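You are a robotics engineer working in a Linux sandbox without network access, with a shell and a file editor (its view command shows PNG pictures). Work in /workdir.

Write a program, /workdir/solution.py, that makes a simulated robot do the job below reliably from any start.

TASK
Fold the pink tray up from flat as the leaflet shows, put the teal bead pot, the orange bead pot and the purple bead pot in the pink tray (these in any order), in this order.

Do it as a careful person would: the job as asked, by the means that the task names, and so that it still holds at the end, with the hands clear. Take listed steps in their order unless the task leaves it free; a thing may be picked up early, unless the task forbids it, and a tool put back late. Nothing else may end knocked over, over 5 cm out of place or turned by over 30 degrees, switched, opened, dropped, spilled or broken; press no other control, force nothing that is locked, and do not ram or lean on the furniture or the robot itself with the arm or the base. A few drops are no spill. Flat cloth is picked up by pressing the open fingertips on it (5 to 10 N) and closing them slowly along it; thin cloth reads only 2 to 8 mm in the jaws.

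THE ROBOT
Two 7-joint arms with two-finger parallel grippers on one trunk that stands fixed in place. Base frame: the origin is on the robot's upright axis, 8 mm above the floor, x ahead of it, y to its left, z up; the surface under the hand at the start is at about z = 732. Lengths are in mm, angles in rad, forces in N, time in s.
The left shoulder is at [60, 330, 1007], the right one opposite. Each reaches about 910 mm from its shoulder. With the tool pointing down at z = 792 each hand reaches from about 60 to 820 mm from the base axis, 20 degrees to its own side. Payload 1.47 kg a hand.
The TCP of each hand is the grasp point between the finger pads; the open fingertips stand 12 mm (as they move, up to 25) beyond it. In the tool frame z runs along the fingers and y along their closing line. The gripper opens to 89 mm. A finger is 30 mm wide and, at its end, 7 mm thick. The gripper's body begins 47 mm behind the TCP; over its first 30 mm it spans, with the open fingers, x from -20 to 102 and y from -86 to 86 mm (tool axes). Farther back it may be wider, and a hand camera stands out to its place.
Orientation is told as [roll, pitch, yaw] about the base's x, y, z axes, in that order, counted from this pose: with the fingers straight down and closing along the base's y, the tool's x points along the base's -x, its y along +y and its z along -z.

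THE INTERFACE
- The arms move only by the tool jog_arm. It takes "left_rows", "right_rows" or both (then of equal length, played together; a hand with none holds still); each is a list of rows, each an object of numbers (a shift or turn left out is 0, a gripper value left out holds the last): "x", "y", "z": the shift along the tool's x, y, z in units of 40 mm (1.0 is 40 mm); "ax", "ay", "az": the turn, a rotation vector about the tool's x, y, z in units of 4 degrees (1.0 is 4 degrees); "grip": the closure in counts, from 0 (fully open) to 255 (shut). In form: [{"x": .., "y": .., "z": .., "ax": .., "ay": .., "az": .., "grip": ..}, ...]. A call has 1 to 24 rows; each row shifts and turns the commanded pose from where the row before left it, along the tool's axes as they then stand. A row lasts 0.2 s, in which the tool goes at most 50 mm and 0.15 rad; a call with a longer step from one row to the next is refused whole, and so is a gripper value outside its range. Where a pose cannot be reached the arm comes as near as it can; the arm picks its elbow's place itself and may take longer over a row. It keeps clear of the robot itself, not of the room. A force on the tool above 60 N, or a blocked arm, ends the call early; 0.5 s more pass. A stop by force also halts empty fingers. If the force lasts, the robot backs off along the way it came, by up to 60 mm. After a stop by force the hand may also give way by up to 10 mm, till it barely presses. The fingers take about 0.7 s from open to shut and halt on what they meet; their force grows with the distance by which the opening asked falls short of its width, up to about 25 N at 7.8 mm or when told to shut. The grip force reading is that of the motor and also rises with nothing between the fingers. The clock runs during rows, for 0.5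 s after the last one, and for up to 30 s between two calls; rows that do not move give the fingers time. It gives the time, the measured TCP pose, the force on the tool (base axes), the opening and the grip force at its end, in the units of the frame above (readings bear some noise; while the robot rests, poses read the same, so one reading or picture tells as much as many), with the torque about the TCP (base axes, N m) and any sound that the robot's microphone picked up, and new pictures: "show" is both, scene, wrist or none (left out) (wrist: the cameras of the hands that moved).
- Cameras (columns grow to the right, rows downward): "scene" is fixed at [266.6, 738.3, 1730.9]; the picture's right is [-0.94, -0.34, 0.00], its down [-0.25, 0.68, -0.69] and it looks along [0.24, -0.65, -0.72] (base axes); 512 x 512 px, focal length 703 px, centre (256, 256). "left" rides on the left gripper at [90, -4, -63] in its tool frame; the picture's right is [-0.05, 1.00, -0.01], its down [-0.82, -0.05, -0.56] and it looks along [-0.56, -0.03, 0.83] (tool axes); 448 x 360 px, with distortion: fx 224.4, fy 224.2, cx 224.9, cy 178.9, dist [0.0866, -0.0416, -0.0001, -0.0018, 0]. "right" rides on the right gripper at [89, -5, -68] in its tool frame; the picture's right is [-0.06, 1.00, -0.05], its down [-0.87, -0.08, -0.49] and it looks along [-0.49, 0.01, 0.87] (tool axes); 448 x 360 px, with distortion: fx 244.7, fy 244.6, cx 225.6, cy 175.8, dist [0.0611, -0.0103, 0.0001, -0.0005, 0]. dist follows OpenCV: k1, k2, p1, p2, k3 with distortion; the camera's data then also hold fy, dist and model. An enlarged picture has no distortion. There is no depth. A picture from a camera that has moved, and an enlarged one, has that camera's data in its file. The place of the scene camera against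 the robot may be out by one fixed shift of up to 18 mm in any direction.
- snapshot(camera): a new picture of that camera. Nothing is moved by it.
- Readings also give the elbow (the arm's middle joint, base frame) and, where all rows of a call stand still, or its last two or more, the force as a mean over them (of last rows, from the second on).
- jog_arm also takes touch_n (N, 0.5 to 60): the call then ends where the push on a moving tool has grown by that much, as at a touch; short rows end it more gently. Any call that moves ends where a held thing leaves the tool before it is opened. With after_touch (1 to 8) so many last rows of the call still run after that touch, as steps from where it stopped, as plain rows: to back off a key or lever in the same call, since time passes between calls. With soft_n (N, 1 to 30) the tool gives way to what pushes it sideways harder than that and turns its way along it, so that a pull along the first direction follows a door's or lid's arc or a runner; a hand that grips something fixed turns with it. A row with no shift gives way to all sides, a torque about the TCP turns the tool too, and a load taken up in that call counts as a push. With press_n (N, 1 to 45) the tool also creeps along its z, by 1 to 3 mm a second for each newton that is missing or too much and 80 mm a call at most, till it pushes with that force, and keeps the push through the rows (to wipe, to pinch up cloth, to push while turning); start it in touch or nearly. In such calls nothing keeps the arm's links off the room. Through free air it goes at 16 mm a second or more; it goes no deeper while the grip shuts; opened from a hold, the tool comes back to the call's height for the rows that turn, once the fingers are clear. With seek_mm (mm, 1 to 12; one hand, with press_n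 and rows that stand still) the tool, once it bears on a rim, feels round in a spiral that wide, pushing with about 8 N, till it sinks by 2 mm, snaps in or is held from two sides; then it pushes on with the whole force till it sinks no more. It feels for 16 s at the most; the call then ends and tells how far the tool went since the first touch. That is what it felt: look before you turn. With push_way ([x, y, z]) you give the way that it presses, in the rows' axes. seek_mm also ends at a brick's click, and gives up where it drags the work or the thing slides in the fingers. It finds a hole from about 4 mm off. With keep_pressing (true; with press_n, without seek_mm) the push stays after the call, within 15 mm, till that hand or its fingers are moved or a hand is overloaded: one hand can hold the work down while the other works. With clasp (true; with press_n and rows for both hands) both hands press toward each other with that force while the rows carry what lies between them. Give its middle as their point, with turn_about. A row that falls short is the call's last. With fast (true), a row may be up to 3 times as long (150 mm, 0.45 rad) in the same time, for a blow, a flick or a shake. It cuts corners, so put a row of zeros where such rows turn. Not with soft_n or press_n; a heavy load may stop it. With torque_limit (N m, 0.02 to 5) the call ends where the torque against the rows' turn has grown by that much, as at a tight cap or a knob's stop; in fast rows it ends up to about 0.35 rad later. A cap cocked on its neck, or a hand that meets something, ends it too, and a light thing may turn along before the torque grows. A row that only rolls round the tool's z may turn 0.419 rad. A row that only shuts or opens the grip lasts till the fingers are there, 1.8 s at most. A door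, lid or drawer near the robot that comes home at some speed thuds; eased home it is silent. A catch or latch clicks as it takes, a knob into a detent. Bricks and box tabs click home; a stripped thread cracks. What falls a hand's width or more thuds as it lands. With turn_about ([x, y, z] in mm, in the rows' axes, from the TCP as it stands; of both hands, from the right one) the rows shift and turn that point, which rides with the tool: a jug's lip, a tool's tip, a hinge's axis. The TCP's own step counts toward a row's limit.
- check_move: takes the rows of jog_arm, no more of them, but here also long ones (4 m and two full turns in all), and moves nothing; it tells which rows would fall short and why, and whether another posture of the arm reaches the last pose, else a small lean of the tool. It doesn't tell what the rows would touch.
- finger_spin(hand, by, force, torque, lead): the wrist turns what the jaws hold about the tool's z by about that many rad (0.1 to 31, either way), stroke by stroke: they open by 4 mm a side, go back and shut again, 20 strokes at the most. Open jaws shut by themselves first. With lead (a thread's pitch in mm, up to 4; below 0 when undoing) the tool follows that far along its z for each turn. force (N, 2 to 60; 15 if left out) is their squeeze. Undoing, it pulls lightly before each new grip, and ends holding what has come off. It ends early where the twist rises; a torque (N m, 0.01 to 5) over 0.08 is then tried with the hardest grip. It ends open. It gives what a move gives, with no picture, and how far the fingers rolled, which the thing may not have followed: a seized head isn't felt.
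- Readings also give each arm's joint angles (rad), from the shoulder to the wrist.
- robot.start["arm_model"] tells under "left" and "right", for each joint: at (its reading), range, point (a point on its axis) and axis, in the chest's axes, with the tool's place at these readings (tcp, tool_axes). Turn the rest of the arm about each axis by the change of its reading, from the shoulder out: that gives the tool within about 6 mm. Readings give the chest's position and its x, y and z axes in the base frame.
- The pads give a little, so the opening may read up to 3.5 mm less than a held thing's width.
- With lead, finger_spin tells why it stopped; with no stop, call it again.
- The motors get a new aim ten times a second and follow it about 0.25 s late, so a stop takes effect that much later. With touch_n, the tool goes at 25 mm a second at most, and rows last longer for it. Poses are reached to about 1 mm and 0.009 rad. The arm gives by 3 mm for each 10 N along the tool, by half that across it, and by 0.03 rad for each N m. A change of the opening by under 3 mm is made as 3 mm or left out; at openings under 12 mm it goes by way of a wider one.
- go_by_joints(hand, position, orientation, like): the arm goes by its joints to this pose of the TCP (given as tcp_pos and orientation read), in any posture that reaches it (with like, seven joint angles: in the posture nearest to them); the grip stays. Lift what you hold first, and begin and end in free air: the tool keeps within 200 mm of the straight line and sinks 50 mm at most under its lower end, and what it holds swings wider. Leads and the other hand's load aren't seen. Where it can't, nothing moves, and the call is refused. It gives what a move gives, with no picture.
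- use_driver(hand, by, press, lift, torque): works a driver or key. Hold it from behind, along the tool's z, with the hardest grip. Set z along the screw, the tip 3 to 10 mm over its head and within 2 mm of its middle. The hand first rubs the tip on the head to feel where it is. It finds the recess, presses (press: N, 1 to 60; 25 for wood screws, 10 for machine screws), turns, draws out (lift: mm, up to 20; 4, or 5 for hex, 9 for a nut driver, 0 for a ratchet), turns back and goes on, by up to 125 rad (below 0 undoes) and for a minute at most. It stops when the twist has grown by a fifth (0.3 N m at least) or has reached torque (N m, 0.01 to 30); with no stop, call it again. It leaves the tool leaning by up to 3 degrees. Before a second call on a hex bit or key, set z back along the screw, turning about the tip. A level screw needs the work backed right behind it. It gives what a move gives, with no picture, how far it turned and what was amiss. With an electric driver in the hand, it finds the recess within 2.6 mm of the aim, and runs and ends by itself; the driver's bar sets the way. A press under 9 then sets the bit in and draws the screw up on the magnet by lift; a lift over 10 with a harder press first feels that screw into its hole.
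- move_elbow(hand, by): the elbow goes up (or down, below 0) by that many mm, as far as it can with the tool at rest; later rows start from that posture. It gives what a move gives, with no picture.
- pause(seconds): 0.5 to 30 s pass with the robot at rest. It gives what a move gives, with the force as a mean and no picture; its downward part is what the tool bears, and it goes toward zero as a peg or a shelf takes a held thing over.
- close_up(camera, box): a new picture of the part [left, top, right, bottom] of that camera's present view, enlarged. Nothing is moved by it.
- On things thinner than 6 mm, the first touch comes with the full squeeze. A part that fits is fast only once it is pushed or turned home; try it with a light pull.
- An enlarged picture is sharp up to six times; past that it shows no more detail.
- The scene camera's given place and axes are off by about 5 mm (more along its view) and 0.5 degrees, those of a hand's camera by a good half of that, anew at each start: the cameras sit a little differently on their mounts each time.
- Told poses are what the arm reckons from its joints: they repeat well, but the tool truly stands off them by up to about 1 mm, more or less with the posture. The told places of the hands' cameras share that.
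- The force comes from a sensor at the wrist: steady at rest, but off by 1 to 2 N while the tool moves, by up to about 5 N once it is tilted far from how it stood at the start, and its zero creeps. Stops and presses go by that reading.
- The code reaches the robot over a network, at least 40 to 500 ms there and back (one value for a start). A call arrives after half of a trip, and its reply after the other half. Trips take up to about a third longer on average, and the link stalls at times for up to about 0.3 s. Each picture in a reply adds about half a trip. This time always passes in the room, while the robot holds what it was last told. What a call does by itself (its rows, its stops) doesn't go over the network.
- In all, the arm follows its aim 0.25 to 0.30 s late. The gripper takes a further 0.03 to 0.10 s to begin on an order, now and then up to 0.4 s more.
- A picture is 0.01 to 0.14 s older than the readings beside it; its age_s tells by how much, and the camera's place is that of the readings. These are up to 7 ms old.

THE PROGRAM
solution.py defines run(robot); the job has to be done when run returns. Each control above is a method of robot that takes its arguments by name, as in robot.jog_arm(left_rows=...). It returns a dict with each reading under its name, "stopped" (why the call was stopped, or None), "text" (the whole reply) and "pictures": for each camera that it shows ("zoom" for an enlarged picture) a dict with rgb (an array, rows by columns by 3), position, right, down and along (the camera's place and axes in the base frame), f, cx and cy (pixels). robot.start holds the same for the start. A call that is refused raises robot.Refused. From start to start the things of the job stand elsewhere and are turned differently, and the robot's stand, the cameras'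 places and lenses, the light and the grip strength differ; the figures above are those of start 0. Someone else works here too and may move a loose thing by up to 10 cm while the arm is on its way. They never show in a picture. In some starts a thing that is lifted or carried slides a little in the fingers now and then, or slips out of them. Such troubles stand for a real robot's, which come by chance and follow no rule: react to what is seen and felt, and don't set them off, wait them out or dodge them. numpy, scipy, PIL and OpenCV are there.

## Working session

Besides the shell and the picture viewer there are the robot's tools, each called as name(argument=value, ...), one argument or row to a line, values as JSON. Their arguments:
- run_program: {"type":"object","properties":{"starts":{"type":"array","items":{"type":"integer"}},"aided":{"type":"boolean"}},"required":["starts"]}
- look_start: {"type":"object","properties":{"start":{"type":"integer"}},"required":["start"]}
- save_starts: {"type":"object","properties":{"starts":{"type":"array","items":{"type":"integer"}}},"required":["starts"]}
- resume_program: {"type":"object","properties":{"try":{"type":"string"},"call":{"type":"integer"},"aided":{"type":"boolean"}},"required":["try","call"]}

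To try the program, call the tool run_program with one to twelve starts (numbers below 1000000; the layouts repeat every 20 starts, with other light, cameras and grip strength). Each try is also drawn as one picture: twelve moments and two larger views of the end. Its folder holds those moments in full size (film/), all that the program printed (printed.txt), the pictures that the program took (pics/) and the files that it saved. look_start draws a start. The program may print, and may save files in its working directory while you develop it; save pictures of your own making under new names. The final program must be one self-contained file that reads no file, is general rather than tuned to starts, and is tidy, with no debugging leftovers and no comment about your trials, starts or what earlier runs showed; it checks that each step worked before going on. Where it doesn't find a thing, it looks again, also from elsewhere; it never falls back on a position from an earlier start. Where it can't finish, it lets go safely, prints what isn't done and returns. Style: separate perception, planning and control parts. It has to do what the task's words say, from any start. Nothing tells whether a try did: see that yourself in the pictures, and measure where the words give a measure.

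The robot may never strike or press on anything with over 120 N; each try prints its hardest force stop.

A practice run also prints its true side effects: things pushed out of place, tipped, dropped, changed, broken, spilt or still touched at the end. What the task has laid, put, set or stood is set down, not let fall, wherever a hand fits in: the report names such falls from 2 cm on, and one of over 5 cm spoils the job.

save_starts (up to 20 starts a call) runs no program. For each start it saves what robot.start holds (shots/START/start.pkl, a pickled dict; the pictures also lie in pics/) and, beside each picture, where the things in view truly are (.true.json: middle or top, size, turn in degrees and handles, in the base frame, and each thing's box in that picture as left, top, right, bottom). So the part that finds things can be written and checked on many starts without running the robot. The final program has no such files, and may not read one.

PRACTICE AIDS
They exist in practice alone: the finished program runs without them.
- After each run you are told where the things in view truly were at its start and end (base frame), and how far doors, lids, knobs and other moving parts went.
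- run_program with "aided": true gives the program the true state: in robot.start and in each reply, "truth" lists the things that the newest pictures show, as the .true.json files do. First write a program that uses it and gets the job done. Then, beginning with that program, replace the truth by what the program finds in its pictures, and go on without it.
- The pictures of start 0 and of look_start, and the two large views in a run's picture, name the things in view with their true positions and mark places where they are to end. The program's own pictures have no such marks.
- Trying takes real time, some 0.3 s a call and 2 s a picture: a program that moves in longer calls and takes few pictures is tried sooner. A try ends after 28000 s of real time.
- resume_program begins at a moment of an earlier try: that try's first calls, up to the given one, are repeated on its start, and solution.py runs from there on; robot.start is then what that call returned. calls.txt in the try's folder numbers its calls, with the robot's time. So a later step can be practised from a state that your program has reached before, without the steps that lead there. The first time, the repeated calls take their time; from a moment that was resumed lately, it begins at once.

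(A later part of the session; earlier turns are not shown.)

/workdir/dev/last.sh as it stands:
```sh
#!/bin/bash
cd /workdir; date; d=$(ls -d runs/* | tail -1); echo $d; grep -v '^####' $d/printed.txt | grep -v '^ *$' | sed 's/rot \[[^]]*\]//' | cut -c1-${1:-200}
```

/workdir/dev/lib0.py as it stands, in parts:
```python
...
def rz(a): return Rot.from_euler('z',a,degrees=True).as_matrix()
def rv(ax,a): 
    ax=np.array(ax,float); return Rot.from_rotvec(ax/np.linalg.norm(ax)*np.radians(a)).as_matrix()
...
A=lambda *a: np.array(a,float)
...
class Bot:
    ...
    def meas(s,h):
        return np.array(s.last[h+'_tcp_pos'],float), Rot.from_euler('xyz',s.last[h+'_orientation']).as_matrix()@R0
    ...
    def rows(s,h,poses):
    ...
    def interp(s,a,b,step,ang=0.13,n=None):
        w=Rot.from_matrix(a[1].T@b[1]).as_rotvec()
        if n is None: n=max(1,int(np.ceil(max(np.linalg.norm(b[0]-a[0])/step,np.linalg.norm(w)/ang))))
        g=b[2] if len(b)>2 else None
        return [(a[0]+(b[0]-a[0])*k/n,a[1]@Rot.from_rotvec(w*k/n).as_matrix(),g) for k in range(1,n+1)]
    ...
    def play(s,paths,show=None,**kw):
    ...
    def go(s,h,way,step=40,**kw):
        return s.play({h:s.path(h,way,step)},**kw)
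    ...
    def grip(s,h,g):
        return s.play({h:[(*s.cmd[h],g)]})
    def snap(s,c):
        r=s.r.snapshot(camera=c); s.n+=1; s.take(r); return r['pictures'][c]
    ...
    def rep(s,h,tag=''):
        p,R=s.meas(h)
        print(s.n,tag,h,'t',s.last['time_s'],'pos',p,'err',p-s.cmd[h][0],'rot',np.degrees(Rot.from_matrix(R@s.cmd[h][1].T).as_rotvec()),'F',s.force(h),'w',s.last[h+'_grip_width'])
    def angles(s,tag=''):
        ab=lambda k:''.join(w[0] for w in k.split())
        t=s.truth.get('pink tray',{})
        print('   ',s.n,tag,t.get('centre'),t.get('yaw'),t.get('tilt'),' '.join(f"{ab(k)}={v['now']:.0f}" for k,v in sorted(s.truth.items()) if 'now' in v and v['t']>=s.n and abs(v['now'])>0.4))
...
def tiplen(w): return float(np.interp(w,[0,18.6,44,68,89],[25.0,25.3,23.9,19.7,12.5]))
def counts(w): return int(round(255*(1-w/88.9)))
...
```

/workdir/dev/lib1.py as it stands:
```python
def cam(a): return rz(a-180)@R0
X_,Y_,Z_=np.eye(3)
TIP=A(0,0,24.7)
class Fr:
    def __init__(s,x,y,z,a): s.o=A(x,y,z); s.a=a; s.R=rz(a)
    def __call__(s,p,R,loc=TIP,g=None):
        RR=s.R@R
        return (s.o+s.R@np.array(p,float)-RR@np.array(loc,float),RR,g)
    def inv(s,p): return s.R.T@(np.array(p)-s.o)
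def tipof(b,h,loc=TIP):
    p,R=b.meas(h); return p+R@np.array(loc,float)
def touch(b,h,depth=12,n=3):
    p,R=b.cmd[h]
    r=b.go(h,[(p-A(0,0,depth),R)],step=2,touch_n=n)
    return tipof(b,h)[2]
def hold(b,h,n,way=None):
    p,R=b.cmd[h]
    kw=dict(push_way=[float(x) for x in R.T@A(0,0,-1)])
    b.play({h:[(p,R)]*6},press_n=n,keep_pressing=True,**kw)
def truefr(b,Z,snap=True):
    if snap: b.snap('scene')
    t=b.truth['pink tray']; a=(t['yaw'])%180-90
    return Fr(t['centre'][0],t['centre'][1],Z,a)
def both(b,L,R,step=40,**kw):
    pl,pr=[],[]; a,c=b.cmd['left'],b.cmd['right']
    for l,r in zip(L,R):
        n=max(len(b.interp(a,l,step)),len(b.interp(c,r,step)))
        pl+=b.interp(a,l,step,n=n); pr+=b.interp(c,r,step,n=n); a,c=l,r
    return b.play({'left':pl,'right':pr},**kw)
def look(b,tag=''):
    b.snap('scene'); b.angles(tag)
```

```bash
cd /workdir && cat > dev/e13.py <<'EOF'
def run(robot):
    b=Bot(robot); b.scene=robot.start['pictures']['scene']
    Z=742; F=truefr(b,Z,False); L=163; f2=A(15,27,23.0); f1=A(15,-27,23.0)
    RH=rv(Y_,15)@cam(90)
    b.joints('left',*F((80,0,60),RH)[:2])
    b.joints('right',*F((-127,0,60),cam(0))[:2])
    both(b,[F((80,0,9),RH)],[F((-127,0,6),cam(0),g=counts(50))],step=20)
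    touch(b,'left'); hold(b,'left',4); b.rep('left')
    touch(b,'right'); z=tipof(b,'right',f1)[2]-Z; print('z',z)
    O=lambda rho,psi,phi: rv(Y_,-phi)@rz(psi)@rv(X_,rho)@cam(0)
    def a1(h,adv,rho,psi): return F((-104.5+adv,27,z+h),O(rho,psi,0),f1)
    def a2(h,adv,rho,psi,phi,d=5): return F((58.5-np.sqrt(L*L-h*h)+adv,-27,z+h),O(rho,psi,phi),f2-A(0,0,d))
    b.go('right',[a1(-.7,-4,-.5,-2.5),a1(-.7,3.5,-.5,-2.5)],step=2); b.rep('right'); b.rep('left'); b.snap('right'); b.angles()
    for seq in ([a1(.3,4,.5,-2.5),a1(2,4.5,2,-2.5),a1(4,5,4,-2.5),a1(6,5,6,-2.5),a1(8,5,7,-2.5),a1(8,5,7,0),a1(8,5,7,2.5)],
                [a2(12,8,7,2.5,8),a2(17,8,6,2.5,16),a2(22,8,4,2.5,24),a2(27,8,2,2.5,32),a2(34,8,0,2.5,35),a2(42,8,0,0,35)]):
        b.play({'right':seq}); b.rep('right'); b.rep('left'); b.snap('right'); b.angles()
    hold(b,'left',15); b.rep('left')
    S=lambda a:L*np.sin(np.radians(a))
    for a,d,phi in ((25,8,42),(35,14,45),(48,18,42),(58,18,42),(70,18,42)):
        b.go('right',[a2(S(a),6,0,0,phi,d)],step=12); b.rep('right',a); b.rep('left'); look(b)
    b.go('right',[a2(S(55),6,0,0,42,18),a2(S(35),6,0,0,42,14),a2(S(28),-30,0,0,42,14)],step=12); look(b,'free')
    robot.pause(seconds=10); b.n+=1
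    look(b,'free10')
    print(' '*2500)
EOF
cat dev/lib0.py dev/lib1.py dev/e13.py > solution.py; sed -n 11,15p runs/018_start4/calls.txt
```

```text
11 20.7 s snapshot
12 22.8 s jog_arm
13 23.3 s snapshot
14 28.5 s go_by_joints
15 31.7 s go_by_joints
```

resume_program(
  try="018_start4",
  call=13,
  aided=true,
)

```text
start 4: the program ran to its end; ended at 78 s after 27 calls; force stops 0; side effects: gift tray back is still touched; picture: runs/021_start4/film.png
truly, at the start (base frame, mm): pink tray middle [485.0, 154.0, 743.0], turned -90.0 degrees; bead pot middle [376.0, -142.0, 773.0], turned -54.0 degrees; pink tray inside top [489.0, 154.0, 744.0], turned -90.0 degrees; bead pot middle [452.0, -140.0, 773.0], turned -89.0 degrees; bead pot middle [544.0, -145.0, 773.0], turned -119.0 degrees; pot board middle [456.0, -133.0, 748.0], turned -90.0 degrees; pink tray front wall middle [403.0, 154.0, 743.0], turned to -0.0 degrees (shut 90.0, open 0.0); pink tray left front ear middle [404.0, 273.0, 743.0], turned to -0.0 degrees (shut 90.0, open 0.0); pink tray left outer wall middle [484.0, 273.0, 743.0], turned to 0.0 degrees (shut 90.0, open 0.0); pink tray right front ear middle [405.0, 35.0, 743.0], turned to -0.0 degrees (shut 90.0, open 0.0); pink tray back wall middle [566.0, 154.0, 743.0], turned to -0.0 degrees (shut 90.0, open 0.0); pink tray right outer wall middle [485.0, 35.0, 743.0], turned to 0.0 degrees (shut 90.0, open 0.0); pink tray left wall top middle [484.0, 298.0, 743.0], turned to -0.0 degrees (shut 90.0, open 0.0); pink tray right wall top middle [485.0, 10.0, 743.0], turned to -0.0 degrees (shut 90.0, open 0.0); pink tray left inner wall middle [484.0, 323.0, 743.0], turned to -0.0 degrees (shut 90.0, open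 0.0); pink tray left back ear middle [564.0, 273.0, 743.0], turned to 0.0 degrees (shut 90.0, open 0.0)
truly, at the end (base frame, mm): pink tray middle [461.0, 199.0, 773.0], turned -89.0 degrees; bead pot middle [376.0, -142.0, 773.0], turned -54.0 degrees; pink tray inside top [465.0, 199.0, 772.0], turned -89.0 degrees; bead pot middle [452.0, -140.0, 773.0], turned -89.0 degrees; bead pot middle [544.0, -145.0, 773.0], turned -119.0 degrees; pink tray back wall middle [535.0, 200.0, 743.0], turned to 30.9 degrees (shut 90.0, open 0.0); pink tray front wall middle [392.0, 198.0, 816.0], turned to 1.4 degrees (shut 90.0, open 0.0); pink tray right back ear middle [535.0, 81.0, 743.0], turned to 0.1 degrees (shut 90.0, open 0.0); pink tray left back ear middle [531.0, 319.0, 743.0], turned to 0.1 degrees (shut 90.0, open 0.0); pink tray right outer wall middle [464.0, 80.0, 774.0], turned to 0.6 degrees (shut 90.0, open 0.0); pink tray left outer wall middle [460.0, 318.0, 774.0], turned to 0.6 degrees (shut 90.0, open 0.0); pink tray left front ear middle [391.0, 316.0, 815.0], turned to 0.0 degrees (shut 90.0, open 0.0); pink tray right front ear middle [395.0, 79.0, 815.0], turned to 0.0 degrees (shut 90.0, open 0.0); pink tray right wall top middle [464.0, 54.0, 774.0], turned to -0.0 degrees (shut 90.0, open 0.0); pink tray left wall top middle [459.0, 343.0, 774.0], turned to 0.0 degrees (shut 90.0, open 0.0); pink tray right inner wall middle [465.0, 30.0, 774.0], turned to 0.1 degrees (shut 90.0, open 0.0)
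truly, parts that move: pink tray front wall turns from 90 (shut) to 0 (open) degrees: -0 at the start, -0 to 4.2 on the way, 1.4 at the end; pink tray left front ear turns from 90 (shut) to 0 (open) degrees: -0 at the start, -0 to -0 on the way, 0 at the end; pink tray left outer wall turns from 90 (shut) to 0 (open) degrees: 0 at the start, 0 to 0.6 on the way, 0.6 at the end; pink tray right front ear turns from 90 (shut) to 0 (open) degrees: -0 at the start, -0 to -0 on the way, 0 at the end; pink tray back wall turns from 90 (shut) to 0 (open) degrees: -0 at the start, -0 to 71.5 on the way, 30.9 at the end; pink tray right outer wall turns from 90 (shut) to 0 (open) degrees: 0 at the start, 0 to 0.6 on the way, 0.6 at the end; pink tray left wall top turns from 90 (shut) to 0 (open) degrees: -0 at the start, -0 to -0 on the way, 0 at the end; pink tray right wall top turns from 90 (shut) to 0 (open) degrees: -0 at the start, -0 to -0 on the way, -0 at the end
```

```bash
cd /workdir && dev/last.sh; d=$(ls -d runs/* | tail -1); tail -1 $d/calls.txt | cut -c1-150; ls $d/pics/*.png | xargs -n1 basename | tr '\n' ' '
```

```text
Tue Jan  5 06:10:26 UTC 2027
runs/021_start4
joints left [0.24 0.43 0.   1.86 0.07 1.11 1.78] 0.0 [0.253, 0.429, -0.009, 1.861, 0.075, 1.105, 1.773] None
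joints right [1.12 0.55 0.   1.7  0.   0.89 1.12] 0.0 [1.11, 0.55, 0.005, 1.705, -0.007, 0.883, 1.121] None
stopped 4 stopped in row 6 (left hand): the force on the tool changed by as much as was asked; the commanded pose now lies on the row's line, as far along as the tool got
5  left t 37.4 pos [532.8 199.2 768.4] err [ 0.1  0.  -0.2]  F [-1.8  0.3  3.8] w 0.0
stopped 6 stopped in row 6 (right hand): the force on the tool changed by as much as was asked; the commanded pose now lies on the row's line, as far along as the tool got
z -0.023907876122734706
7  right t 41.9 pos [326.9 200.9 765.1] err [-1.95  1.02  0.59]  F [-4.  -0.6  2.8] w 49.8
7  left t 41.9 pos [533.5 199.3 768.4] err [ 0.8  0.1 -0.2]  F [ 0.1 -0.1  3.4] w 0.0
    8  [447.0, 199.0, 743.0] -90.0 0 
9  right t 44.9 pos [330.3 195.5 768.5] err [-2.51 -0.27 -1.01]  F [-4.2 -0.7  0.7] w 49.8
9  left t 44.9 pos [534.2 199.1 768.8] err [ 1.5 -0.1  0.2]  F [ 0.9 -0.1  3.7] w 0.0
    10  [450.0, 199.0, 746.0] -89.0 3 bw=2
11  right t 47.8 pos [332.4 199.1 790.4] err [0.01 0.1  0.28]  F [-1.4 -0.5 -0.7] w 49.8
11  left t 47.8 pos [534.2 199.3 769.2] err [1.5 0.1 0.6]  F [1.3 0.5 4.4] w 0.0
    12  [455.0, 199.0, 759.0] -89.0 14 bw=12 fw=3
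13  left t 50.6 pos [534.3 199.2 767.9] err [ 1.6  0.  -0.7]  F [-3.4  1.8 14.8] w 0.0
14 25 right t 51.9 pos [341.1 199.4 811.9] err [-0.49  0.4  -0.07]  F [-1.7 -0.8 -0.4] w 49.8
14  left t 51.9 pos [534.3 199.2 767.9] err [ 1.6  0.  -0.7]  F [-3.1  1.8 14.6] w 0.0
    15  [458.0, 199.0, 767.0] -89.0 23 bw=23 fw=4
16 35 right t 54.3 pos [359.5 198.9 831.8] err [-0.51 -0.1   0.57]  F [-1.3  0.1 -0.8] w 49.8
16  left t 54.3 pos [534.3 199.2 767.9] err [ 1.6  0.  -0.7]  F [-3.2  1.6 14.8] w 0.0
    17  [463.0, 199.0, 776.0] -89.0 34 bw=34 fw=4 low=0 row=0
18 48 right t 56.7 pos [387.1 198.3 857.6] err [ 0.16 -0.7   0.81]  F [-0.5 -0.4 -1.1] w 49.8
18  left t 56.7 pos [534.3 199.2 767.9] err [ 1.6  0.  -0.7]  F [-3.5  1.7 15.2] w 0.0
    19  [472.0, 199.0, 786.0] -89.0 47 bw=47 fw=4 low=1 row=1
20 58 right t 58.9 pos [409.5 199.3 873.9] err [-0.13  0.3   0.01]  F [-1.1 -0.9 -0.3] w 49.8
20  left t 58.9 pos [534.4 199.2 767.9] err [ 1.7  0.  -0.7]  F [-3.4  1.9 15. ] w 0.0
    21  [481.0, 199.0, 793.0] -89.0 58 bw=58 fw=4 low=1 row=1
22 70 right t 61.2 pos [439.8 198.8 889.1] err [-0.46 -0.2   0.28]  F [-0.8 -0.2 -0.6] w 49.8
22  left t 61.2 pos [534.4 199.2 767.9] err [ 1.7  0.  -0.7]  F [-3.3  1.7 15.1] w 0.0
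    23  [493.0, 199.0, 799.0] -89.0 72 bw=72 fw=4 low=1 row=1
    25 free [461.0, 199.0, 773.0] -89.0 31 bw=31 fw=1 low=1 row=1
    27 free10 [461.0, 199.0, 773.0] -89.0 31 bw=31 fw=1 low=1 row=1
40 77.7 s snapshot
018_scene.png 029_right.png 031_right.png 034_right.png 037_scene.png 039_scene.png 041_scene.png 043_scene.png 045_scene.png 047_scene.png 050_scene.png 
```

```bash
cd /workdir && cat > dev/e14.py <<'EOF'
def run(robot):
    b=Bot(robot); b.scene=robot.start['pictures']['scene']
    Z=742; F=Fr(446,199,Z,0); L=163; f2=A(15,27,23.0); z=0
    O=lambda rho,psi,phi: rv(Y_,-phi)@rz(psi)@rv(X_,rho)@cam(0)
    def a2(h,adv,rho,psi,phi,d=5): return F((58.5-np.sqrt(L*L-h*h)+adv,-27,z+h),O(rho,psi,phi),f2-A(0,0,d))
    S=lambda a:L*np.sin(np.radians(a))
    P=lambda a:a2(S(a),6,0,0,42,18)
    b.go('right',[P(25)],step=20)
    up=[P(35),P(48),P(58),P(70)]; dn=[P(58),P(48),P(35),P(25)]
    b.go('right',up+dn,step=15); look(b,'again')
    b.go('right',up,step=15); robot.pause(seconds=20); b.n+=1; b.go('right',dn,step=15); look(b,'held20')
    print(' '*2500)
EOF
cat dev/lib0.py dev/lib1.py dev/e14.py > solution.py
```

```text
(no output)
```

resume_program(
  try="021_start4",
  call=40,
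  aided=true,
)

```text
start 4: the program ran to its end; ended at 113 s after 7 calls; force stops 0; side effects: gift tray back is still touched; picture: runs/022_start4/film.png
truly, at the start (base frame, mm): pink tray middle [485.0, 154.0, 743.0], turned -90.0 degrees; bead pot middle [376.0, -142.0, 773.0], turned -54.0 degrees; pink tray inside top [489.0, 154.0, 744.0], turned -90.0 degrees; bead pot middle [452.0, -140.0, 773.0], turned -89.0 degrees; bead pot middle [544.0, -145.0, 773.0], turned -119.0 degrees; pot board middle [456.0, -133.0, 748.0], turned -90.0 degrees; pink tray front wall middle [403.0, 154.0, 743.0], turned to -0.0 degrees (shut 90.0, open 0.0); pink tray left front ear middle [404.0, 273.0, 743.0], turned to -0.0 degrees (shut 90.0, open 0.0); pink tray left outer wall middle [484.0, 273.0, 743.0], turned to 0.0 degrees (shut 90.0, open 0.0); pink tray right front ear middle [405.0, 35.0, 743.0], turned to -0.0 degrees (shut 90.0, open 0.0); pink tray back wall middle [566.0, 154.0, 743.0], turned to -0.0 degrees (shut 90.0, open 0.0); pink tray right outer wall middle [485.0, 35.0, 743.0], turned to 0.0 degrees (shut 90.0, open 0.0); pink tray left wall top middle [484.0, 298.0, 743.0], turned to -0.0 degrees (shut 90.0, open 0.0); pink tray right wall top middle [485.0, 10.0, 743.0], turned to -0.0 degrees (shut 90.0, open 0.0); pink tray left inner wall middle [484.0, 323.0, 743.0], turned to -0.0 degrees (shut 90.0, open 0.0); pink tray left back ear middle [564.0, 273.0, 743.0], turned to 0.0 degrees (shut 90.0, open 0.0)
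truly, at the end (base frame, mm): pink tray middle [464.0, 199.0, 778.0], turned -89.0 degrees; bead pot middle [376.0, -142.0, 773.0], turned -54.0 degrees; pink tray inside top [468.0, 199.0, 776.0], turned -89.0 degrees; bead pot middle [452.0, -140.0, 773.0], turned -89.0 degrees; bead pot middle [544.0, -145.0, 773.0], turned -119.0 degrees; pink tray back wall middle [535.0, 200.0, 743.0], turned to 36.2 degrees (shut 90.0, open 0.0); pink tray front wall middle [399.0, 198.0, 827.0], turned to 1.4 degrees (shut 90.0, open 0.0); pink tray right back ear middle [535.0, 81.0, 743.0], turned to 0.1 degrees (shut 90.0, open 0.0); pink tray left back ear middle [531.0, 319.0, 743.0], turned to 0.1 degrees (shut 90.0, open 0.0); pink tray left front ear middle [398.0, 316.0, 826.0], turned to 0.0 degrees (shut 90.0, open 0.0); pink tray right front ear middle [402.0, 79.0, 826.0], turned to 0.0 degrees (shut 90.0, open 0.0); pink tray right outer wall middle [467.0, 80.0, 778.0], turned to 0.6 degrees (shut 90.0, open 0.0); pink tray left outer wall middle [463.0, 318.0, 778.0], turned to 0.6 degrees (shut 90.0, open 0.0); pink tray right wall top middle [467.0, 54.0, 778.0], turned to -0.0 degrees (shut 90.0, open 0.0); pink tray left wall top middle [462.0, 343.0, 778.0], turned to -0.0 degrees (shut 90.0, open 0.0); pink tray right inner wall middle [468.0, 30.0, 779.0], turned to 0.1 degrees (shut 90.0, open 0.0)
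truly, parts that move: pink tray front wall turns from 90 (shut) to 0 (open) degrees: -0 at the start, -0 to 4.2 on the way, 1.4 at the end; pink tray left front ear turns from 90 (shut) to 0 (open) degrees: -0 at the start, -0 to -0 on the way, 0 at the end; pink tray left outer wall turns from 90 (shut) to 0 (open) degrees: 0 at the start, 0 to 0.6 on the way, 0.6 at the end; pink tray right front ear turns from 90 (shut) to 0 (open) degrees: -0 at the start, -0 to -0 on the way, 0 at the end; pink tray back wall turns from 90 (shut) to 0 (open) degrees: -0 at the start, -0 to 72.2 on the way, 36.2 at the end; pink tray right outer wall turns from 90 (shut) to 0 (open) degrees: 0 at the start, 0 to 0.6 on the way, 0.6 at the end; pink tray left wall top turns from 90 (shut) to 0 (open) degrees: -0 at the start, -0 to -0 on the way, -0 at the end; pink tray right wall top turns from 90 (shut) to 0 (open) degrees: -0 at the start, -0 to -0 on the way, -0 at the end
```

```bash
cd /workdir && dev/last.sh; d=$(ls -d runs/* | tail -1); tail -1 $d/calls.txt | cut -c1-150; ls $d/pics/*.png | xargs -n1 basename | tr '\n' ' '
```

```text
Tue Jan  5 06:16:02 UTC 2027
runs/022_start4
    3 again [462.0, 199.0, 774.0] -89.0 31 bw=31 fw=1 low=1 row=1
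    7 held20 [464.0, 199.0, 778.0] -89.0 36 bw=36 fw=1 low=1 row=1
47 112.3 s snapshot
055_scene.png 059_scene.png 064_scene.png 
```

```bash
cd /workdir && cat > dev/e14.py <<'EOF'
def run(robot):
    b=Bot(robot); b.scene=robot.start['pictures']['scene']
    Z=742; F=Fr(453.5,199,Z,1)
    rad=np.radians
    def G(be,lean,d=22,g=None):
        hinge=A(58.5-117*np.cos(rad(be)),0,0.75+117*np.sin(rad(be)))
        return F(hinge,rv(Y_,lean)@cam(90),TIP+A(0,0,d),g)
    p,R=b.cmd['right']
    b.go('right',[(p+A(-45,0,10),R),G(31,-50,70,counts(40))]); b.rep('right')
    b.go('right',[G(31,-50)],step=15); b.grip('right',255); b.rep('right','grip'); look(b)
    p,R=b.cmd['left']; b.go('left',[(p+A(0,0,12),R)],step=4); b.go('left',[(p+A(-20,100,100),cam(90)),(A(430,480,950),cam(90))]); b.rep('right')
    b.go('right',[G(20,-35),G(10,-18),G(0,0)],step=10); b.rep('right',90); print(b.last['right_torque']); look(b)
    cur=0
    for top,back in ((20,-30),(40,-20),(55,-10)):
        b.go('right',[G(0,a) for a in np.linspace(cur,top,8)]); b.rep('right',90+top); print(b.last['right_torque']); look(b)
        b.go('right',[G(0,a) for a in np.linspace(top,back,8)]); b.grip('right',counts(40)); look(b,'open'); b.grip('right',255); cur=back
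    print(' '*2500)
EOF
cat dev/lib0.py dev/lib1.py dev/e14.py > solution.py
```

```text
(no output)
```

resume_program(
  try="021_start4",
  call=40,
  aided=true,
)

```text
start 4: the program ran to its end; ended at 115 s after 26 calls; force stops 0; side effects: none; picture: runs/023_start4/film.png
truly, at the start (base frame, mm): pink tray middle [485.0, 154.0, 743.0], turned -90.0 degrees; bead pot middle [376.0, -142.0, 773.0], turned -54.0 degrees; pink tray inside top [489.0, 154.0, 744.0], turned -90.0 degrees; bead pot middle [452.0, -140.0, 773.0], turned -89.0 degrees; bead pot middle [544.0, -145.0, 773.0], turned -119.0 degrees; pot board middle [456.0, -133.0, 748.0], turned -90.0 degrees; pink tray front wall middle [403.0, 154.0, 743.0], turned to -0.0 degrees (shut 90.0, open 0.0); pink tray left front ear middle [404.0, 273.0, 743.0], turned to -0.0 degrees (shut 90.0, open 0.0); pink tray left outer wall middle [484.0, 273.0, 743.0], turned to 0.0 degrees (shut 90.0, open 0.0); pink tray right front ear middle [405.0, 35.0, 743.0], turned to -0.0 degrees (shut 90.0, open 0.0); pink tray back wall middle [566.0, 154.0, 743.0], turned to -0.0 degrees (shut 90.0, open 0.0); pink tray right outer wall middle [485.0, 35.0, 743.0], turned to 0.0 degrees (shut 90.0, open 0.0); pink tray left wall top middle [484.0, 298.0, 743.0], turned to -0.0 degrees (shut 90.0, open 0.0); pink tray right wall top middle [485.0, 10.0, 743.0], turned to -0.0 degrees (shut 90.0, open 0.0); pink tray left inner wall middle [484.0, 323.0, 743.0], turned to -0.0 degrees (shut 90.0, open 0.0); pink tray left back ear middle [564.0, 273.0, 743.0], turned to 0.0 degrees (shut 90.0, open 0.0)
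truly, at the end (base frame, mm): pink tray middle [475.0, 203.0, 743.0], turned -91.0 degrees; bead pot middle [376.0, -142.0, 773.0], turned -54.0 degrees; pink tray inside top [479.0, 202.0, 744.0], turned -91.0 degrees; bead pot middle [452.0, -140.0, 773.0], turned -89.0 degrees; bead pot middle [544.0, -145.0, 773.0], turned -119.0 degrees; pink tray front wall middle [393.0, 204.0, 743.0], turned to -0.0 degrees (shut 90.0, open 0.0); pink tray left front ear middle [397.0, 323.0, 743.0], turned to 0.2 degrees (shut 90.0, open 0.0); pink tray left outer wall middle [477.0, 321.0, 743.0], turned to 0.1 degrees (shut 90.0, open 0.0); pink tray right outer wall middle [473.0, 84.0, 743.0], turned to 0.0 degrees (shut 90.0, open 0.0); pink tray back wall middle [553.0, 201.0, 755.0], turned to 30.0 degrees (shut 90.0, open 0.0); pink tray left wall top middle [477.0, 347.0, 743.0], turned to -0.0 degrees (shut 90.0, open 0.0); pink tray left inner wall middle [478.0, 372.0, 744.0], turned to 0.0 degrees (shut 90.0, open 0.0); pink tray left back ear middle [554.0, 320.0, 754.0], turned to 0.1 degrees (shut 90.0, open 0.0); pink tray right back ear middle [550.0, 82.0, 754.0], turned to 0.1 degrees (shut 90.0, open 0.0); gift tray leaflet middle [730.0, 208.0, 875.0], turned -94.0 degrees; pot board middle [456.0, -133.0, 748.0], turned -90.0 degrees
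truly, parts that move: pink tray front wall turns from 90 (shut) to 0 (open) degrees: -0 at the start, -0 to 1.4 on the way, -0 at the end; pink tray left front ear turns from 90 (shut) to 0 (open) degrees: -0 at the start, -0 to 0.2 on the way, 0.2 at the end; pink tray left outer wall turns from 90 (shut) to 0 (open) degrees: 0 at the start, 0 to 0.6 on the way, 0.1 at the end; pink tray right front ear turns from 90 (shut) to 0 (open) degrees: -0 at the start, -0 to 1 on the way, 1 at the end; pink tray back wall turns from 90 (shut) to 0 (open) degrees: -0 at the start, -0 to 30.9 on the way, 30 at the end; pink tray right outer wall turns from 90 (shut) to 0 (open) degrees: 0 at the start, 0 to 0.6 on the way, 0 at the end; pink tray left wall top turns from 90 (shut) to 0 (open) degrees: -0 at the start, -0 to -0 on the way, -0 at the end; pink tray right wall top turns from 90 (shut) to 0 (open) degrees: -0 at the start, -0 to -0 on the way, -0 at the end
```

```bash
cd /workdir && dev/last.sh; d=$(ls -d runs/* | tail -1); tail -1 $d/calls.txt | cut -c1-150; ls $d/pics/*.png | xargs -n1 basename | tr '\n' ' '
```

```text
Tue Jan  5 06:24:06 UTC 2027
runs/023_start4
1  right t 79.1 pos [301.  198.3 818.4] err [-38.18   1.3  -45.48]  F [-0.2 -0.8 -0.2] w 49.8
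3 grip right t 82.5 pos [332.4 198.4 782.4] err [-43.55   0.75 -50.63]  F [ 0.1 -0.4 -0.2] w 0.0
    4  [461.0, 199.0, 773.0] -89.0 31 bw=31 fw=1 low=1 row=1
6  right t 87.7 pos [332.6 198.5 782.3] err [-43.35   0.85 -50.73]  F [-0.1 -0.5 -0.4] w 0.0
7 90 right t 91.2 pos [359.  218.9 766.3] err [-36.01  20.92 -23.15]  F [-10.  -11.9  24.9] w 0.0
[0.13, 0.16, 0.11]
    8  [466.0, 199.0, 743.0] -92.0 0 bw=30
stopped 9 stopped in row 8 (right hand): the arm was blocked (hand on something outside); the commanded pose is now the measured one
9 110 right t 94.6 pos [365.4 216.4 769.7] err [0. 0. 0.]  F [ 0.5 -0.1  0.5] w 0.0
[0.0, 0.01, 0.07]
    10  [475.0, 203.0, 743.0] -91.0 0 bw=30 rfe=1
stopped 11 stopped in row 1 (right hand): the arm was blocked (hand on something outside); the commanded pose is now the measured one
    13 open [475.0, 203.0, 743.0] -91.0 0 bw=30 rfe=1
stopped 15 stopped in row 1 (right hand): the arm was blocked (hand on something outside); the commanded pose is now the measured one
15 130 right t 101.9 pos [381.7 213.1 783.1] err [0. 0. 0.]  F [ 0.  -0.1  0.3] w 0.0
[0.0, -0.01, 0.02]
    16  [475.0, 203.0, 743.0] -91.0 0 bw=30 rfe=1
stopped 17 stopped in row 1 (right hand): the arm was blocked; the commanded pose is now the measured one
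    19 open [475.0, 203.0, 743.0] -91.0 0 bw=30 rfe=1
stopped 21 stopped in row 1 (right hand): the arm was blocked; the commanded pose is now the measured one
21 145 right t 108.9 pos [384.9 211.5 783.3] err [0. 0. 0.]  F [ 0.1 -0.3 -0.4] w 0.0
[0.07, -0.04, 0.02]
    22  [475.0, 203.0, 743.0] -91.0 0 bw=30 rfe=1
stopped 23 stopped in row 1 (right hand): the arm was blocked; the commanded pose is now the measured one
    25 open [475.0, 203.0, 743.0] -91.0 0 bw=30 rfe=1
66 114.7 s jog_arm
056_scene.png 060_scene.png 065_scene.png 067_scene.png 070_scene.png 073_scene.png 076_scene.png 079_scene.png 082_scene.png 
```

```bash
cd /workdir && cat >> dev/lib1.py <<'EOF'
class Short(Exception): pass
_play=Bot.play
def play2(s,paths,show=None,tol=8,**kw):
    r=_play(s,paths,show,**kw)
    if r['stopped'] and 'touch_n' not in kw: print(r['text'][:400]); raise Short()
    for h in paths:
        if np.linalg.norm(s.meas(h)[0]-s.cmd[h][0])>tol and 'press_n' not in kw:
            s.rep(h,'SHORT'); print(r['text'][:500]); raise Short()
    return r
Bot.play=play2
def chk(b,h,way,tag=''):
    r=b.r.check_move(**{h+'_rows':b.rows(h,way)}); b.n+=1
    print('chk',tag,r['text'][:400].replace('\n',' | ')); return r
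def run(robot):
    try: main(robot)
    except Short: pass
    print(' '*2500)
EOF
cat > dev/e15.py <<'EOF'
def main(robot):
    b=Bot(robot); b.scene=robot.start['pictures']['scene']
    Z=742; F=Fr(453.5,199,Z,1)
    rad=np.radians
    def G(be,lean,d=22,g=None,y=0,c=90):
        hinge=A(58.5-117*np.cos(rad(be)),y,0.75+117*np.sin(rad(be)))
        return F(hinge,rv(Y_,lean)@cam(c),TIP+A(0,0,d),g)
    p,R=b.cmd['right']; print(b.last['right_joint angles'],b.last['left_joint angles'])
    r=chk(b,'right',[(p+A(-45,0,10),R)],'back'); print([k for k in r])
    for lean,y,c in ((-50,0,90),(-50,0,-90),(-35,0,90),(-20,0,90),(-10,0,90),(0,0,90),(-35,-60,90),(-50,-60,90)):
        chk(b,'right',[G(31,lean,70,y=y,c=c)],(lean,y,c))
EOF
cat dev/lib0.py dev/lib1.py dev/e15.py > solution.py
```

```text
(no output)
```

resume_program(
  try="021_start4",
  call=40,
  aided=true,
)

```text
start 4: the program ran to its end; ended at 82 s after 9 calls; force stops 0; side effects: gift tray back is still touched; picture: runs/024_start4/film.png
truly, at the start (base frame, mm): pink tray middle [485.0, 154.0, 743.0], turned -90.0 degrees; bead pot middle [376.0, -142.0, 773.0], turned -54.0 degrees; pink tray inside top [489.0, 154.0, 744.0], turned -90.0 degrees; bead pot middle [452.0, -140.0, 773.0], turned -89.0 degrees; bead pot middle [544.0, -145.0, 773.0], turned -119.0 degrees; pot board middle [456.0, -133.0, 748.0], turned -90.0 degrees; pink tray front wall middle [403.0, 154.0, 743.0], turned to -0.0 degrees (shut 90.0, open 0.0); pink tray left front ear middle [404.0, 273.0, 743.0], turned to -0.0 degrees (shut 90.0, open 0.0); pink tray left outer wall middle [484.0, 273.0, 743.0], turned to 0.0 degrees (shut 90.0, open 0.0); pink tray right front ear middle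 [405.0, 35.0, 743.0], turned to -0.0 degrees (shut 90.0, open 0.0); pink tray back wall middle [566.0, 154.0, 743.0], turned to -0.0 degrees (shut 90.0, open 0.0); pink tray right outer wall middle [485.0, 35.0, 743.0], turned to 0.0 degrees (shut 90.0, open 0.0); pink tray left wall top middle [484.0, 298.0, 743.0], turned to -0.0 degrees (shut 90.0, open 0.0); pink tray right wall top middle [485.0, 10.0, 743.0], turned to -0.0 degrees (shut 90.0, open 0.0); pink tray left inner wall middle [484.0, 323.0, 743.0], turned to -0.0 degrees (shut 90.0, open 0.0); pink tray left back ear middle [564.0, 273.0, 743.0], turned to 0.0 degrees (shut 90.0, open 0.0)
truly, at the end (base frame, mm): pink tray middle [461.0, 199.0, 773.0], turned -89.0 degrees; bead pot middle [376.0, -142.0, 773.0], turned -54.0 degrees; pink tray inside top [465.0, 199.0, 772.0], turned -89.0 degrees; bead pot middle [452.0, -140.0, 773.0], turned -89.0 degrees; bead pot middle [544.0, -145.0, 773.0], turned -119.0 degrees; pink tray back wall middle [535.0, 200.0, 743.0], turned to 30.9 degrees (shut 90.0, open 0.0); pink tray front wall middle [392.0, 198.0, 816.0], turned to 1.4 degrees (shut 90.0, open 0.0); pink tray right back ear middle [535.0, 81.0, 743.0], turned to 0.1 degrees (shut 90.0, open 0.0); pink tray left back ear middle [531.0, 319.0, 743.0], turned to 0.1 degrees (shut 90.0, open 0.0); pink tray right outer wall middle [464.0, 80.0, 774.0], turned to 0.6 degrees (shut 90.0, open 0.0); pink tray left outer wall middle [460.0, 318.0, 774.0], turned to 0.6 degrees (shut 90.0, open 0.0); pink tray left front ear middle [391.0, 316.0, 815.0], turned to 0.0 degrees (shut 90.0, open 0.0); pink tray right front ear middle [395.0, 79.0, 815.0], turned to 0.0 degrees (shut 90.0, open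 0.0); pink tray right wall top middle [464.0, 54.0, 774.0], turned to -0.0 degrees (shut 90.0, open 0.0); pink tray left wall top middle [459.0, 343.0, 774.0], turned to 0.0 degrees (shut 90.0, open 0.0); pink tray right inner wall middle [465.0, 30.0, 774.0], turned to 0.1 degrees (shut 90.0, open 0.0)
truly, parts that move: pink tray front wall turns from 90 (shut) to 0 (open) degrees: -0 at the start, -0 to 1.4 on the way, 1.4 at the end; pink tray left front ear turns from 90 (shut) to 0 (open) degrees: -0 at the start, -0 to -0 on the way, 0 at the end; pink tray left outer wall turns from 90 (shut) to 0 (open) degrees: 0 at the start, 0 to 0.6 on the way, 0.6 at the end; pink tray right front ear turns from 90 (shut) to 0 (open) degrees: -0 at the start, -0 to -0 on the way, 0 at the end; pink tray back wall turns from 90 (shut) to 0 (open) degrees: -0 at the start, -0 to 30.9 on the way, 30.9 at the end; pink tray right outer wall turns from 90 (shut) to 0 (open) degrees: 0 at the start, 0 to 0.6 on the way, 0.6 at the end; pink tray left wall top turns from 90 (shut) to 0 (open) degrees: -0 at the start, -0 to -0 on the way, 0 at the end; pink tray right wall top turns from 90 (shut) to 0 (open) degrees: -0 at the start, -0 to -0 on the way, -0 at the end
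```

```bash
cd /workdir && dev/last.sh 500
```

```text
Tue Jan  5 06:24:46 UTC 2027
runs/024_start4
[1.869, 0.627, -0.632, 1.934, -0.656, 0.613, 1.892] [0.255, 0.539, -0.01, 1.883, 0.082, 0.972, 1.761]
chk back right hand would fall short: row 1 (row 1: the arm would meet the other arm; short by 33.0 mm and 0.0 rad; no clear posture reaches the last pose from here; it does with the tool turned by [0.192, 0.0, 0.175] rad about the base axes)
['stopped', 'text', 'right hand would fall short', 'truth', 'pictures']
chk (-50, 0, 90) right hand would fall short: row 1 (row 1: the arm would meet the other arm; short by 36.0 mm and 1.047 rad; no clear posture reaches the last pose from here; it does with the tool turned by [0.0, 0.262, 0.0] rad about the base axes)
chk (-50, 0, -90) right hand would fall short: row 1 (row 1: the arm would meet the other arm; short by 18.0 mm and 0.489 rad; no clear posture reaches the last pose from here; it does with the tool turned by [0.0, 0.262, 0.0] rad about the base axes)
chk (-35, 0, 90) every row is in reach
chk (-20, 0, 90) every row is in reach
chk (-10, 0, 90) right hand would fall short: row 1 (row 1: the arm would meet the other arm; short by 14.0 mm and 0.192 rad; no clear posture reaches the last pose from here; it does with the tool turned by [0.175, 0.192, 0.035] rad about the base axes)
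chk (0, 0, 90) right hand would fall short: row 1 (row 1: the arm would meet the other arm; short by 30.0 mm and 0.401 rad; no clear posture reaches the last pose from here; it does with the tool turned by [0.262, 0.0, 0.0] rad about the base axes)
chk (-35, -60, 90) every row is in reach
chk (-50, -60, 90) every row is in reach
```

```bash
cd /workdir && cat > dev/e14.py <<'EOF'
def main(robot):
    b=Bot(robot); b.scene=robot.start['pictures']['scene']
    Z=742; F=Fr(453.5,199,Z,1)
    rad=np.radians
    def G(be,lean,d=22,g=None):
        hinge=A(58.5-117*np.cos(rad(be)),-50,0.75+117*np.sin(rad(be)))
        return F(hinge,rv(Y_,lean)@cam(90),TIP+A(0,0,d),g)
    p,R=b.cmd['right']
    b.go('right',[(p+A(-25,-60,10),R),G(31,-40,70,counts(40))]); b.rep('right')
    b.go('right',[G(31,-40)],step=15); b.grip('right',255); b.rep('right','grip'); look(b)
    p,R=b.cmd['left']; b.go('left',[(p+A(0,0,12),R)],step=4); b.sync('left'); b.go('left',[(p+A(-20,100,100),cam(90)),(A(430,480,950),cam(90))]); b.rep('right')
    b.go('right',[G(20,-27),G(10,-14),G(0,0)],step=10); b.rep('right',90); print(b.last['right_torque']); look(b)
    cur=0
    for top,back in ((20,-30),(40,-20),(55,-10)):
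        b.go('right',[G(0,a) for a in np.linspace(cur,top,8)]); b.rep('right',90+top); print(b.last['right_torque']); look(b)
        b.go('right',[G(0,a) for a in np.linspace(top,back,8)]); b.grip('right',counts(40)); look(b,'open'); b.grip('right',255); cur=back
EOF
cat dev/lib0.py dev/lib1.py dev/e14.py > solution.py
```

```text
(no output)
```

resume_program(
  try="021_start4",
  call=40,
  aided=true,
)

```text
start 4: the program ran to its end; ended at 120 s after 21 calls; force stops 0; side effects: gift tray front is still touched; picture: runs/025_start4/film.png
truly, at the start (base frame, mm): pink tray middle [485.0, 154.0, 743.0], turned -90.0 degrees; bead pot middle [376.0, -142.0, 773.0], turned -54.0 degrees; pink tray inside top [489.0, 154.0, 744.0], turned -90.0 degrees; bead pot middle [452.0, -140.0, 773.0], turned -89.0 degrees; bead pot middle [544.0, -145.0, 773.0], turned -119.0 degrees; pot board middle [456.0, -133.0, 748.0], turned -90.0 degrees; pink tray front wall middle [403.0, 154.0, 743.0], turned to -0.0 degrees (shut 90.0, open 0.0); pink tray left front ear middle [404.0, 273.0, 743.0], turned to -0.0 degrees (shut 90.0, open 0.0); pink tray left outer wall middle [484.0, 273.0, 743.0], turned to 0.0 degrees (shut 90.0, open 0.0); pink tray right front ear middle [405.0, 35.0, 743.0], turned to -0.0 degrees (shut 90.0, open 0.0); pink tray back wall middle [566.0, 154.0, 743.0], turned to -0.0 degrees (shut 90.0, open 0.0); pink tray right outer wall middle [485.0, 35.0, 743.0], turned to 0.0 degrees (shut 90.0, open 0.0); pink tray left wall top middle [484.0, 298.0, 743.0], turned to -0.0 degrees (shut 90.0, open 0.0); pink tray right wall top middle [485.0, 10.0, 743.0], turned to -0.0 degrees (shut 90.0, open 0.0);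 pink tray left inner wall middle [484.0, 323.0, 743.0], turned to -0.0 degrees (shut 90.0, open 0.0); pink tray left back ear middle [564.0, 273.0, 743.0], turned to 0.0 degrees (shut 90.0, open 0.0)
truly, at the end (base frame, mm): pink tray middle [453.0, 197.0, 743.0], turned -89.0 degrees; bead pot middle [376.0, -142.0, 773.0], turned -54.0 degrees; pink tray inside top [457.0, 197.0, 744.0], turned -89.0 degrees; bead pot middle [452.0, -140.0, 773.0], turned -89.0 degrees; bead pot middle [544.0, -145.0, 773.0], turned -119.0 degrees; pink tray front wall middle [410.0, 197.0, 761.0], turned to 131.7 degrees (shut 90.0, open 0.0); pink tray right front ear middle [410.0, 78.0, 760.0], turned to -0.2 degrees (shut 90.0, open 0.0); pink tray right outer wall middle [455.0, 78.0, 744.0], turned to 0.4 degrees (shut 90.0, open 0.0); pink tray back wall middle [531.0, 198.0, 755.0], turned to 31.5 degrees (shut 90.0, open 0.0); pink tray right inner wall middle [455.0, 28.0, 744.0], turned to 0.1 degrees (shut 90.0, open 0.0); pink tray right back ear middle [531.0, 80.0, 755.0], turned to 0.2 degrees (shut 90.0, open 0.0); pink tray left front ear middle [407.0, 315.0, 760.0], turned to -0.2 degrees (shut 90.0, open 0.0); pink tray left outer wall middle [451.0, 316.0, 744.0], turned to 0.4 degrees (shut 90.0, open 0.0); pink tray left wall top middle [451.0, 342.0, 744.0], turned to -0.0 degrees (shut 90.0, open 0.0); pink tray left back ear middle [528.0, 317.0, 755.0], turned to 0.1 degrees (shut 90.0, open 0.0); pink tray left inner wall middle [451.0, 366.0, 744.0], turned to 0.0 degrees (shut 90.0, open 0.0)
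truly, parts that move: pink tray front wall turns from 90 (shut) to 0 (open) degrees: -0 at the start, -0 to 131.7 on the way, 131.7 at the end; pink tray left front ear turns from 90 (shut) to 0 (open) degrees: -0 at the start, -0.2 to -0 on the way, -0.2 at the end; pink tray left outer wall turns from 90 (shut) to 0 (open) degrees: 0 at the start, 0 to 0.6 on the way, 0.4 at the end; pink tray right front ear turns from 90 (shut) to 0 (open) degrees: -0 at the start, -0.2 to -0 on the way, -0.2 at the end; pink tray back wall turns from 90 (shut) to 0 (open) degrees: -0 at the start, -0 to 31.6 on the way, 31.5 at the end; pink tray right outer wall turns from 90 (shut) to 0 (open) degrees: 0 at the start, 0 to 0.7 on the way, 0.4 at the end; pink tray left wall top turns from 90 (shut) to 0 (open) degrees: -0 at the start, -0 to -0 on the way, -0 at the end; pink tray right wall top turns from 90 (shut) to 0 (open) degrees: -0 at the start, -0 to -0 on the way, -0 at the end
```

```bash
cd /workdir && dev/last.sh; d=$(ls -d runs/* | tail -1); tail -1 $d/calls.txt | cut -c1-150; ls $d/pics/*.png | xargs -n1 basename | tr '\n' ' '
```

```text
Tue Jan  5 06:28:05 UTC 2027
runs/025_start4
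1  right t 81.9 pos [351.4 147.5 876.2] err [-0.33  0.28  0.65]  F [-0.3 -0.7 -0.4] w 39.5
3 grip right t 85.3 pos [383.3 147.6 839. ] err [ 0.72 -0.15  0.22]  F [ 2.1  0.7 -0.2] w 1.9
    4  [462.0, 199.0, 774.0] -89.0 32 bw=32 fw=17 low=1 row=1
6  right t 90.5 pos [382.3 147.5 839. ] err [-0.28 -0.25  0.22]  F [-0.4 -0.2  0.9] w 1.9
7 90 right t 93.0 pos [395.6 147.6 789.7] err [-0.28 -0.39  0.25]  F [ 0.  -0.5  0.6] w 1.9
[-0.04, -0.12, -0.02]
    8  [453.0, 198.0, 744.0] -89.0 0 bw=32 fw=89 low=1 row=1
9 110 right t 96.3 pos [411.8 148.3 786.6] err [-0.05  0.03 -0.03]  F [ 0.  -0.3  1.1] w 1.9
[-0.05, -0.11, -0.02]
    10  [454.0, 198.0, 744.0] -90.0 0 bw=32 fw=109 low=1 row=1
    13 open [454.0, 197.0, 743.0] -89.0 0 bw=32 fw=57 low=1 row=1
15 130 right t 107.2 pos [426.3 147.3 778.2] err [ 0.4  -1.21 -0.32]  F [ 0.7 -0.1  1.8] w 1.9
[-0.14, -0.07, 0.08]
    16  [454.0, 197.0, 743.0] -89.0 0 bw=32 fw=130 low=0
    19 open [453.0, 198.0, 743.0] -89.0 0 bw=32 fw=69
21 SHORT right t 119.5 pos [425.9 146.9 776.9] err [-8.23 -1.75  7.36]  F [-0.3  1.   2.2] w 1.9
time_s: 119.5
left_tcp_pos: [430.0, 480.0, 950.1]
left_orientation: [0.0, -0.002, -1.574]
left_ft_force: [-0.1, -0.3, 0.0]
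left_torque: [0.04, -0.02, 0.01]
left_grip_width: 0.0
left_finger_force: 23.0
left_joint angles: [-0.051, -0.225, -0.318, 2.318, -0.079, 1.04, 1.248]
left_elbow: [41.9, 345.9, 1303.9]
right_tcp_pos: [425.9, 146.9, 776.9]
right_orientation: [-0.731, 0.002, -1.562]
right_ft_force: [-0.3, 1.0, 2.2]
right_torque: [0.03, -0.04, 0.05]
right_grip_width: 1.9
right_finger_force: 24.5
61 119.5 s jog_arm
056_scene.png 061_scene.png 066_scene.png 068_scene.png 071_scene.png 075_scene.png 079_scene.png 
```

```bash
cd /workdir && cat > dev/lib2.py <<'EOF'
rad=np.radians
def sub(F,a): return Fr(*F.o,F.a+a)
def crease_path(F,y,th0,th1,w=0):
    # wall on the -x side of F
    out=[]; lead=A(15,0,tiplen(w)-0.3)
    for th in np.linspace(th0,th1,int((th1-th0)/9)+2):
        phi=np.interp(th,[55,150],[30,8]); c,s=np.cos(rad(th)),np.sin(rad(th))
        d=np.interp(th,[25,55,150],[8,14,10]); R=rv(Y_,-phi)@cam(0)
        r,loc=(46,lead-A(0,0,d)) if th+phi<90 else (46-d,lead)
        out.append(F((-58.5-r*c-.75*s,y,.75+r*s-.75*c),R,loc))
    return out
def hold_base(b,h,F,x,y=62,w=35,n=22):
    sg=1 if h=='left' else -1
    R=rv(X_,-12*sg)@cam(90*sg); loc=A(15,0,tiplen(w))
    b.joints(h,*F((x,sg*(y+15),90),R,loc)[:2])
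    b.go(h,[F((x,sg*(y+15),90),R,loc,counts(w))]*3+[F((x,sg*(y+15),12),R,loc)],step=15)
    touch(b,h,16,5); hold(b,h,n); b.rep(h,'hold')
def unhold(b,h):
    b.sync(h); p,R=b.cmd[h]
    b.go(h,[(p+A(0,0,20),R)],step=5,tol=20); b.sync(h)
    b.go(h,[(p+A(0,0,110),R)])
def ear_path(F,sx,sy,th1=165,z=26):
    R=rv(X_,-10*sy)@cam(90*sy); out=[]
    hinge=A(sx*58.5,sy*93,z)
    for th in [-15]+list(np.linspace(0,th1,16)):
        c,s=np.cos(rad(th)),np.sin(rad(th))
        e=A(-sx*s,sy*c,0); n=A(sx*c,sy*s,0)
        off=12.5*abs(n[0])+15*abs(n[1])+.75
        out.append(F(hinge+30*e+off*n,R))
    return out
def over(q,dz): return (q[0]+A(0,0,dz),q[1])
EOF
cat > dev/e16.py <<'EOF'
def main(robot):
    b=Bot(robot); b.scene=robot.start['pictures']['scene']
    Z=742; F=Fr(453.5,199,Z,1); L=163; lead=A(15,0,23)
    def page(a,phi,d,adv=0): return F((58.5-L*np.cos(rad(a))+adv,-50,L*np.sin(rad(a))),rv(Y_,-phi)@cam(0),lead-A(0,0,d))
    b.go('right',[page(28,42,14,-10),page(32,42,14)],step=15)
    unhold(b,'left'); look(b)
    b.go('right',[page(20,42,12),page(14,40,10),page(9,32,8)],step=10); F=truefr(b,Z); b.angles()
    hold_base(b,'left',F,22); F=truefr(b,Z); b.angles()
    P=crease_path(F,-50,35,165,50)
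    b.go('right',P[:8]); b.rep('right'); look(b)
    b.go('right',P[8:]); b.rep('right'); look(b)
    b.go('right',P[::-1][:-4]); b.go('right',[over(P[3],90)]); F=truefr(b,Z); b.angles('free')
    unhold(b,'left'); b.go('left',[(b.cmd['left'][0]+A(0,80,0),b.cmd['left'][1],255)])
    hold_base(b,'right',F,-17,w=30); F=truefr(b,Z); b.angles()
    G=sub(F,180); P=crease_path(G,-50,28,165)
    s0=(P[0][0]+A(12,0,0),P[0][1])
    b.joints('left',*over(s0,60)); b.go('left',[s0],step=15)
    b.go('left',P); b.rep('left'); look(b)
    b.go('left',P[::-1][:-4]); b.go('left',[over(P[3],70)]); F=truefr(b,Z); b.angles('free')
EOF
cat dev/lib0.py dev/lib1.py dev/lib2.py dev/e16.py > solution.py
```

```text
(no output)
```

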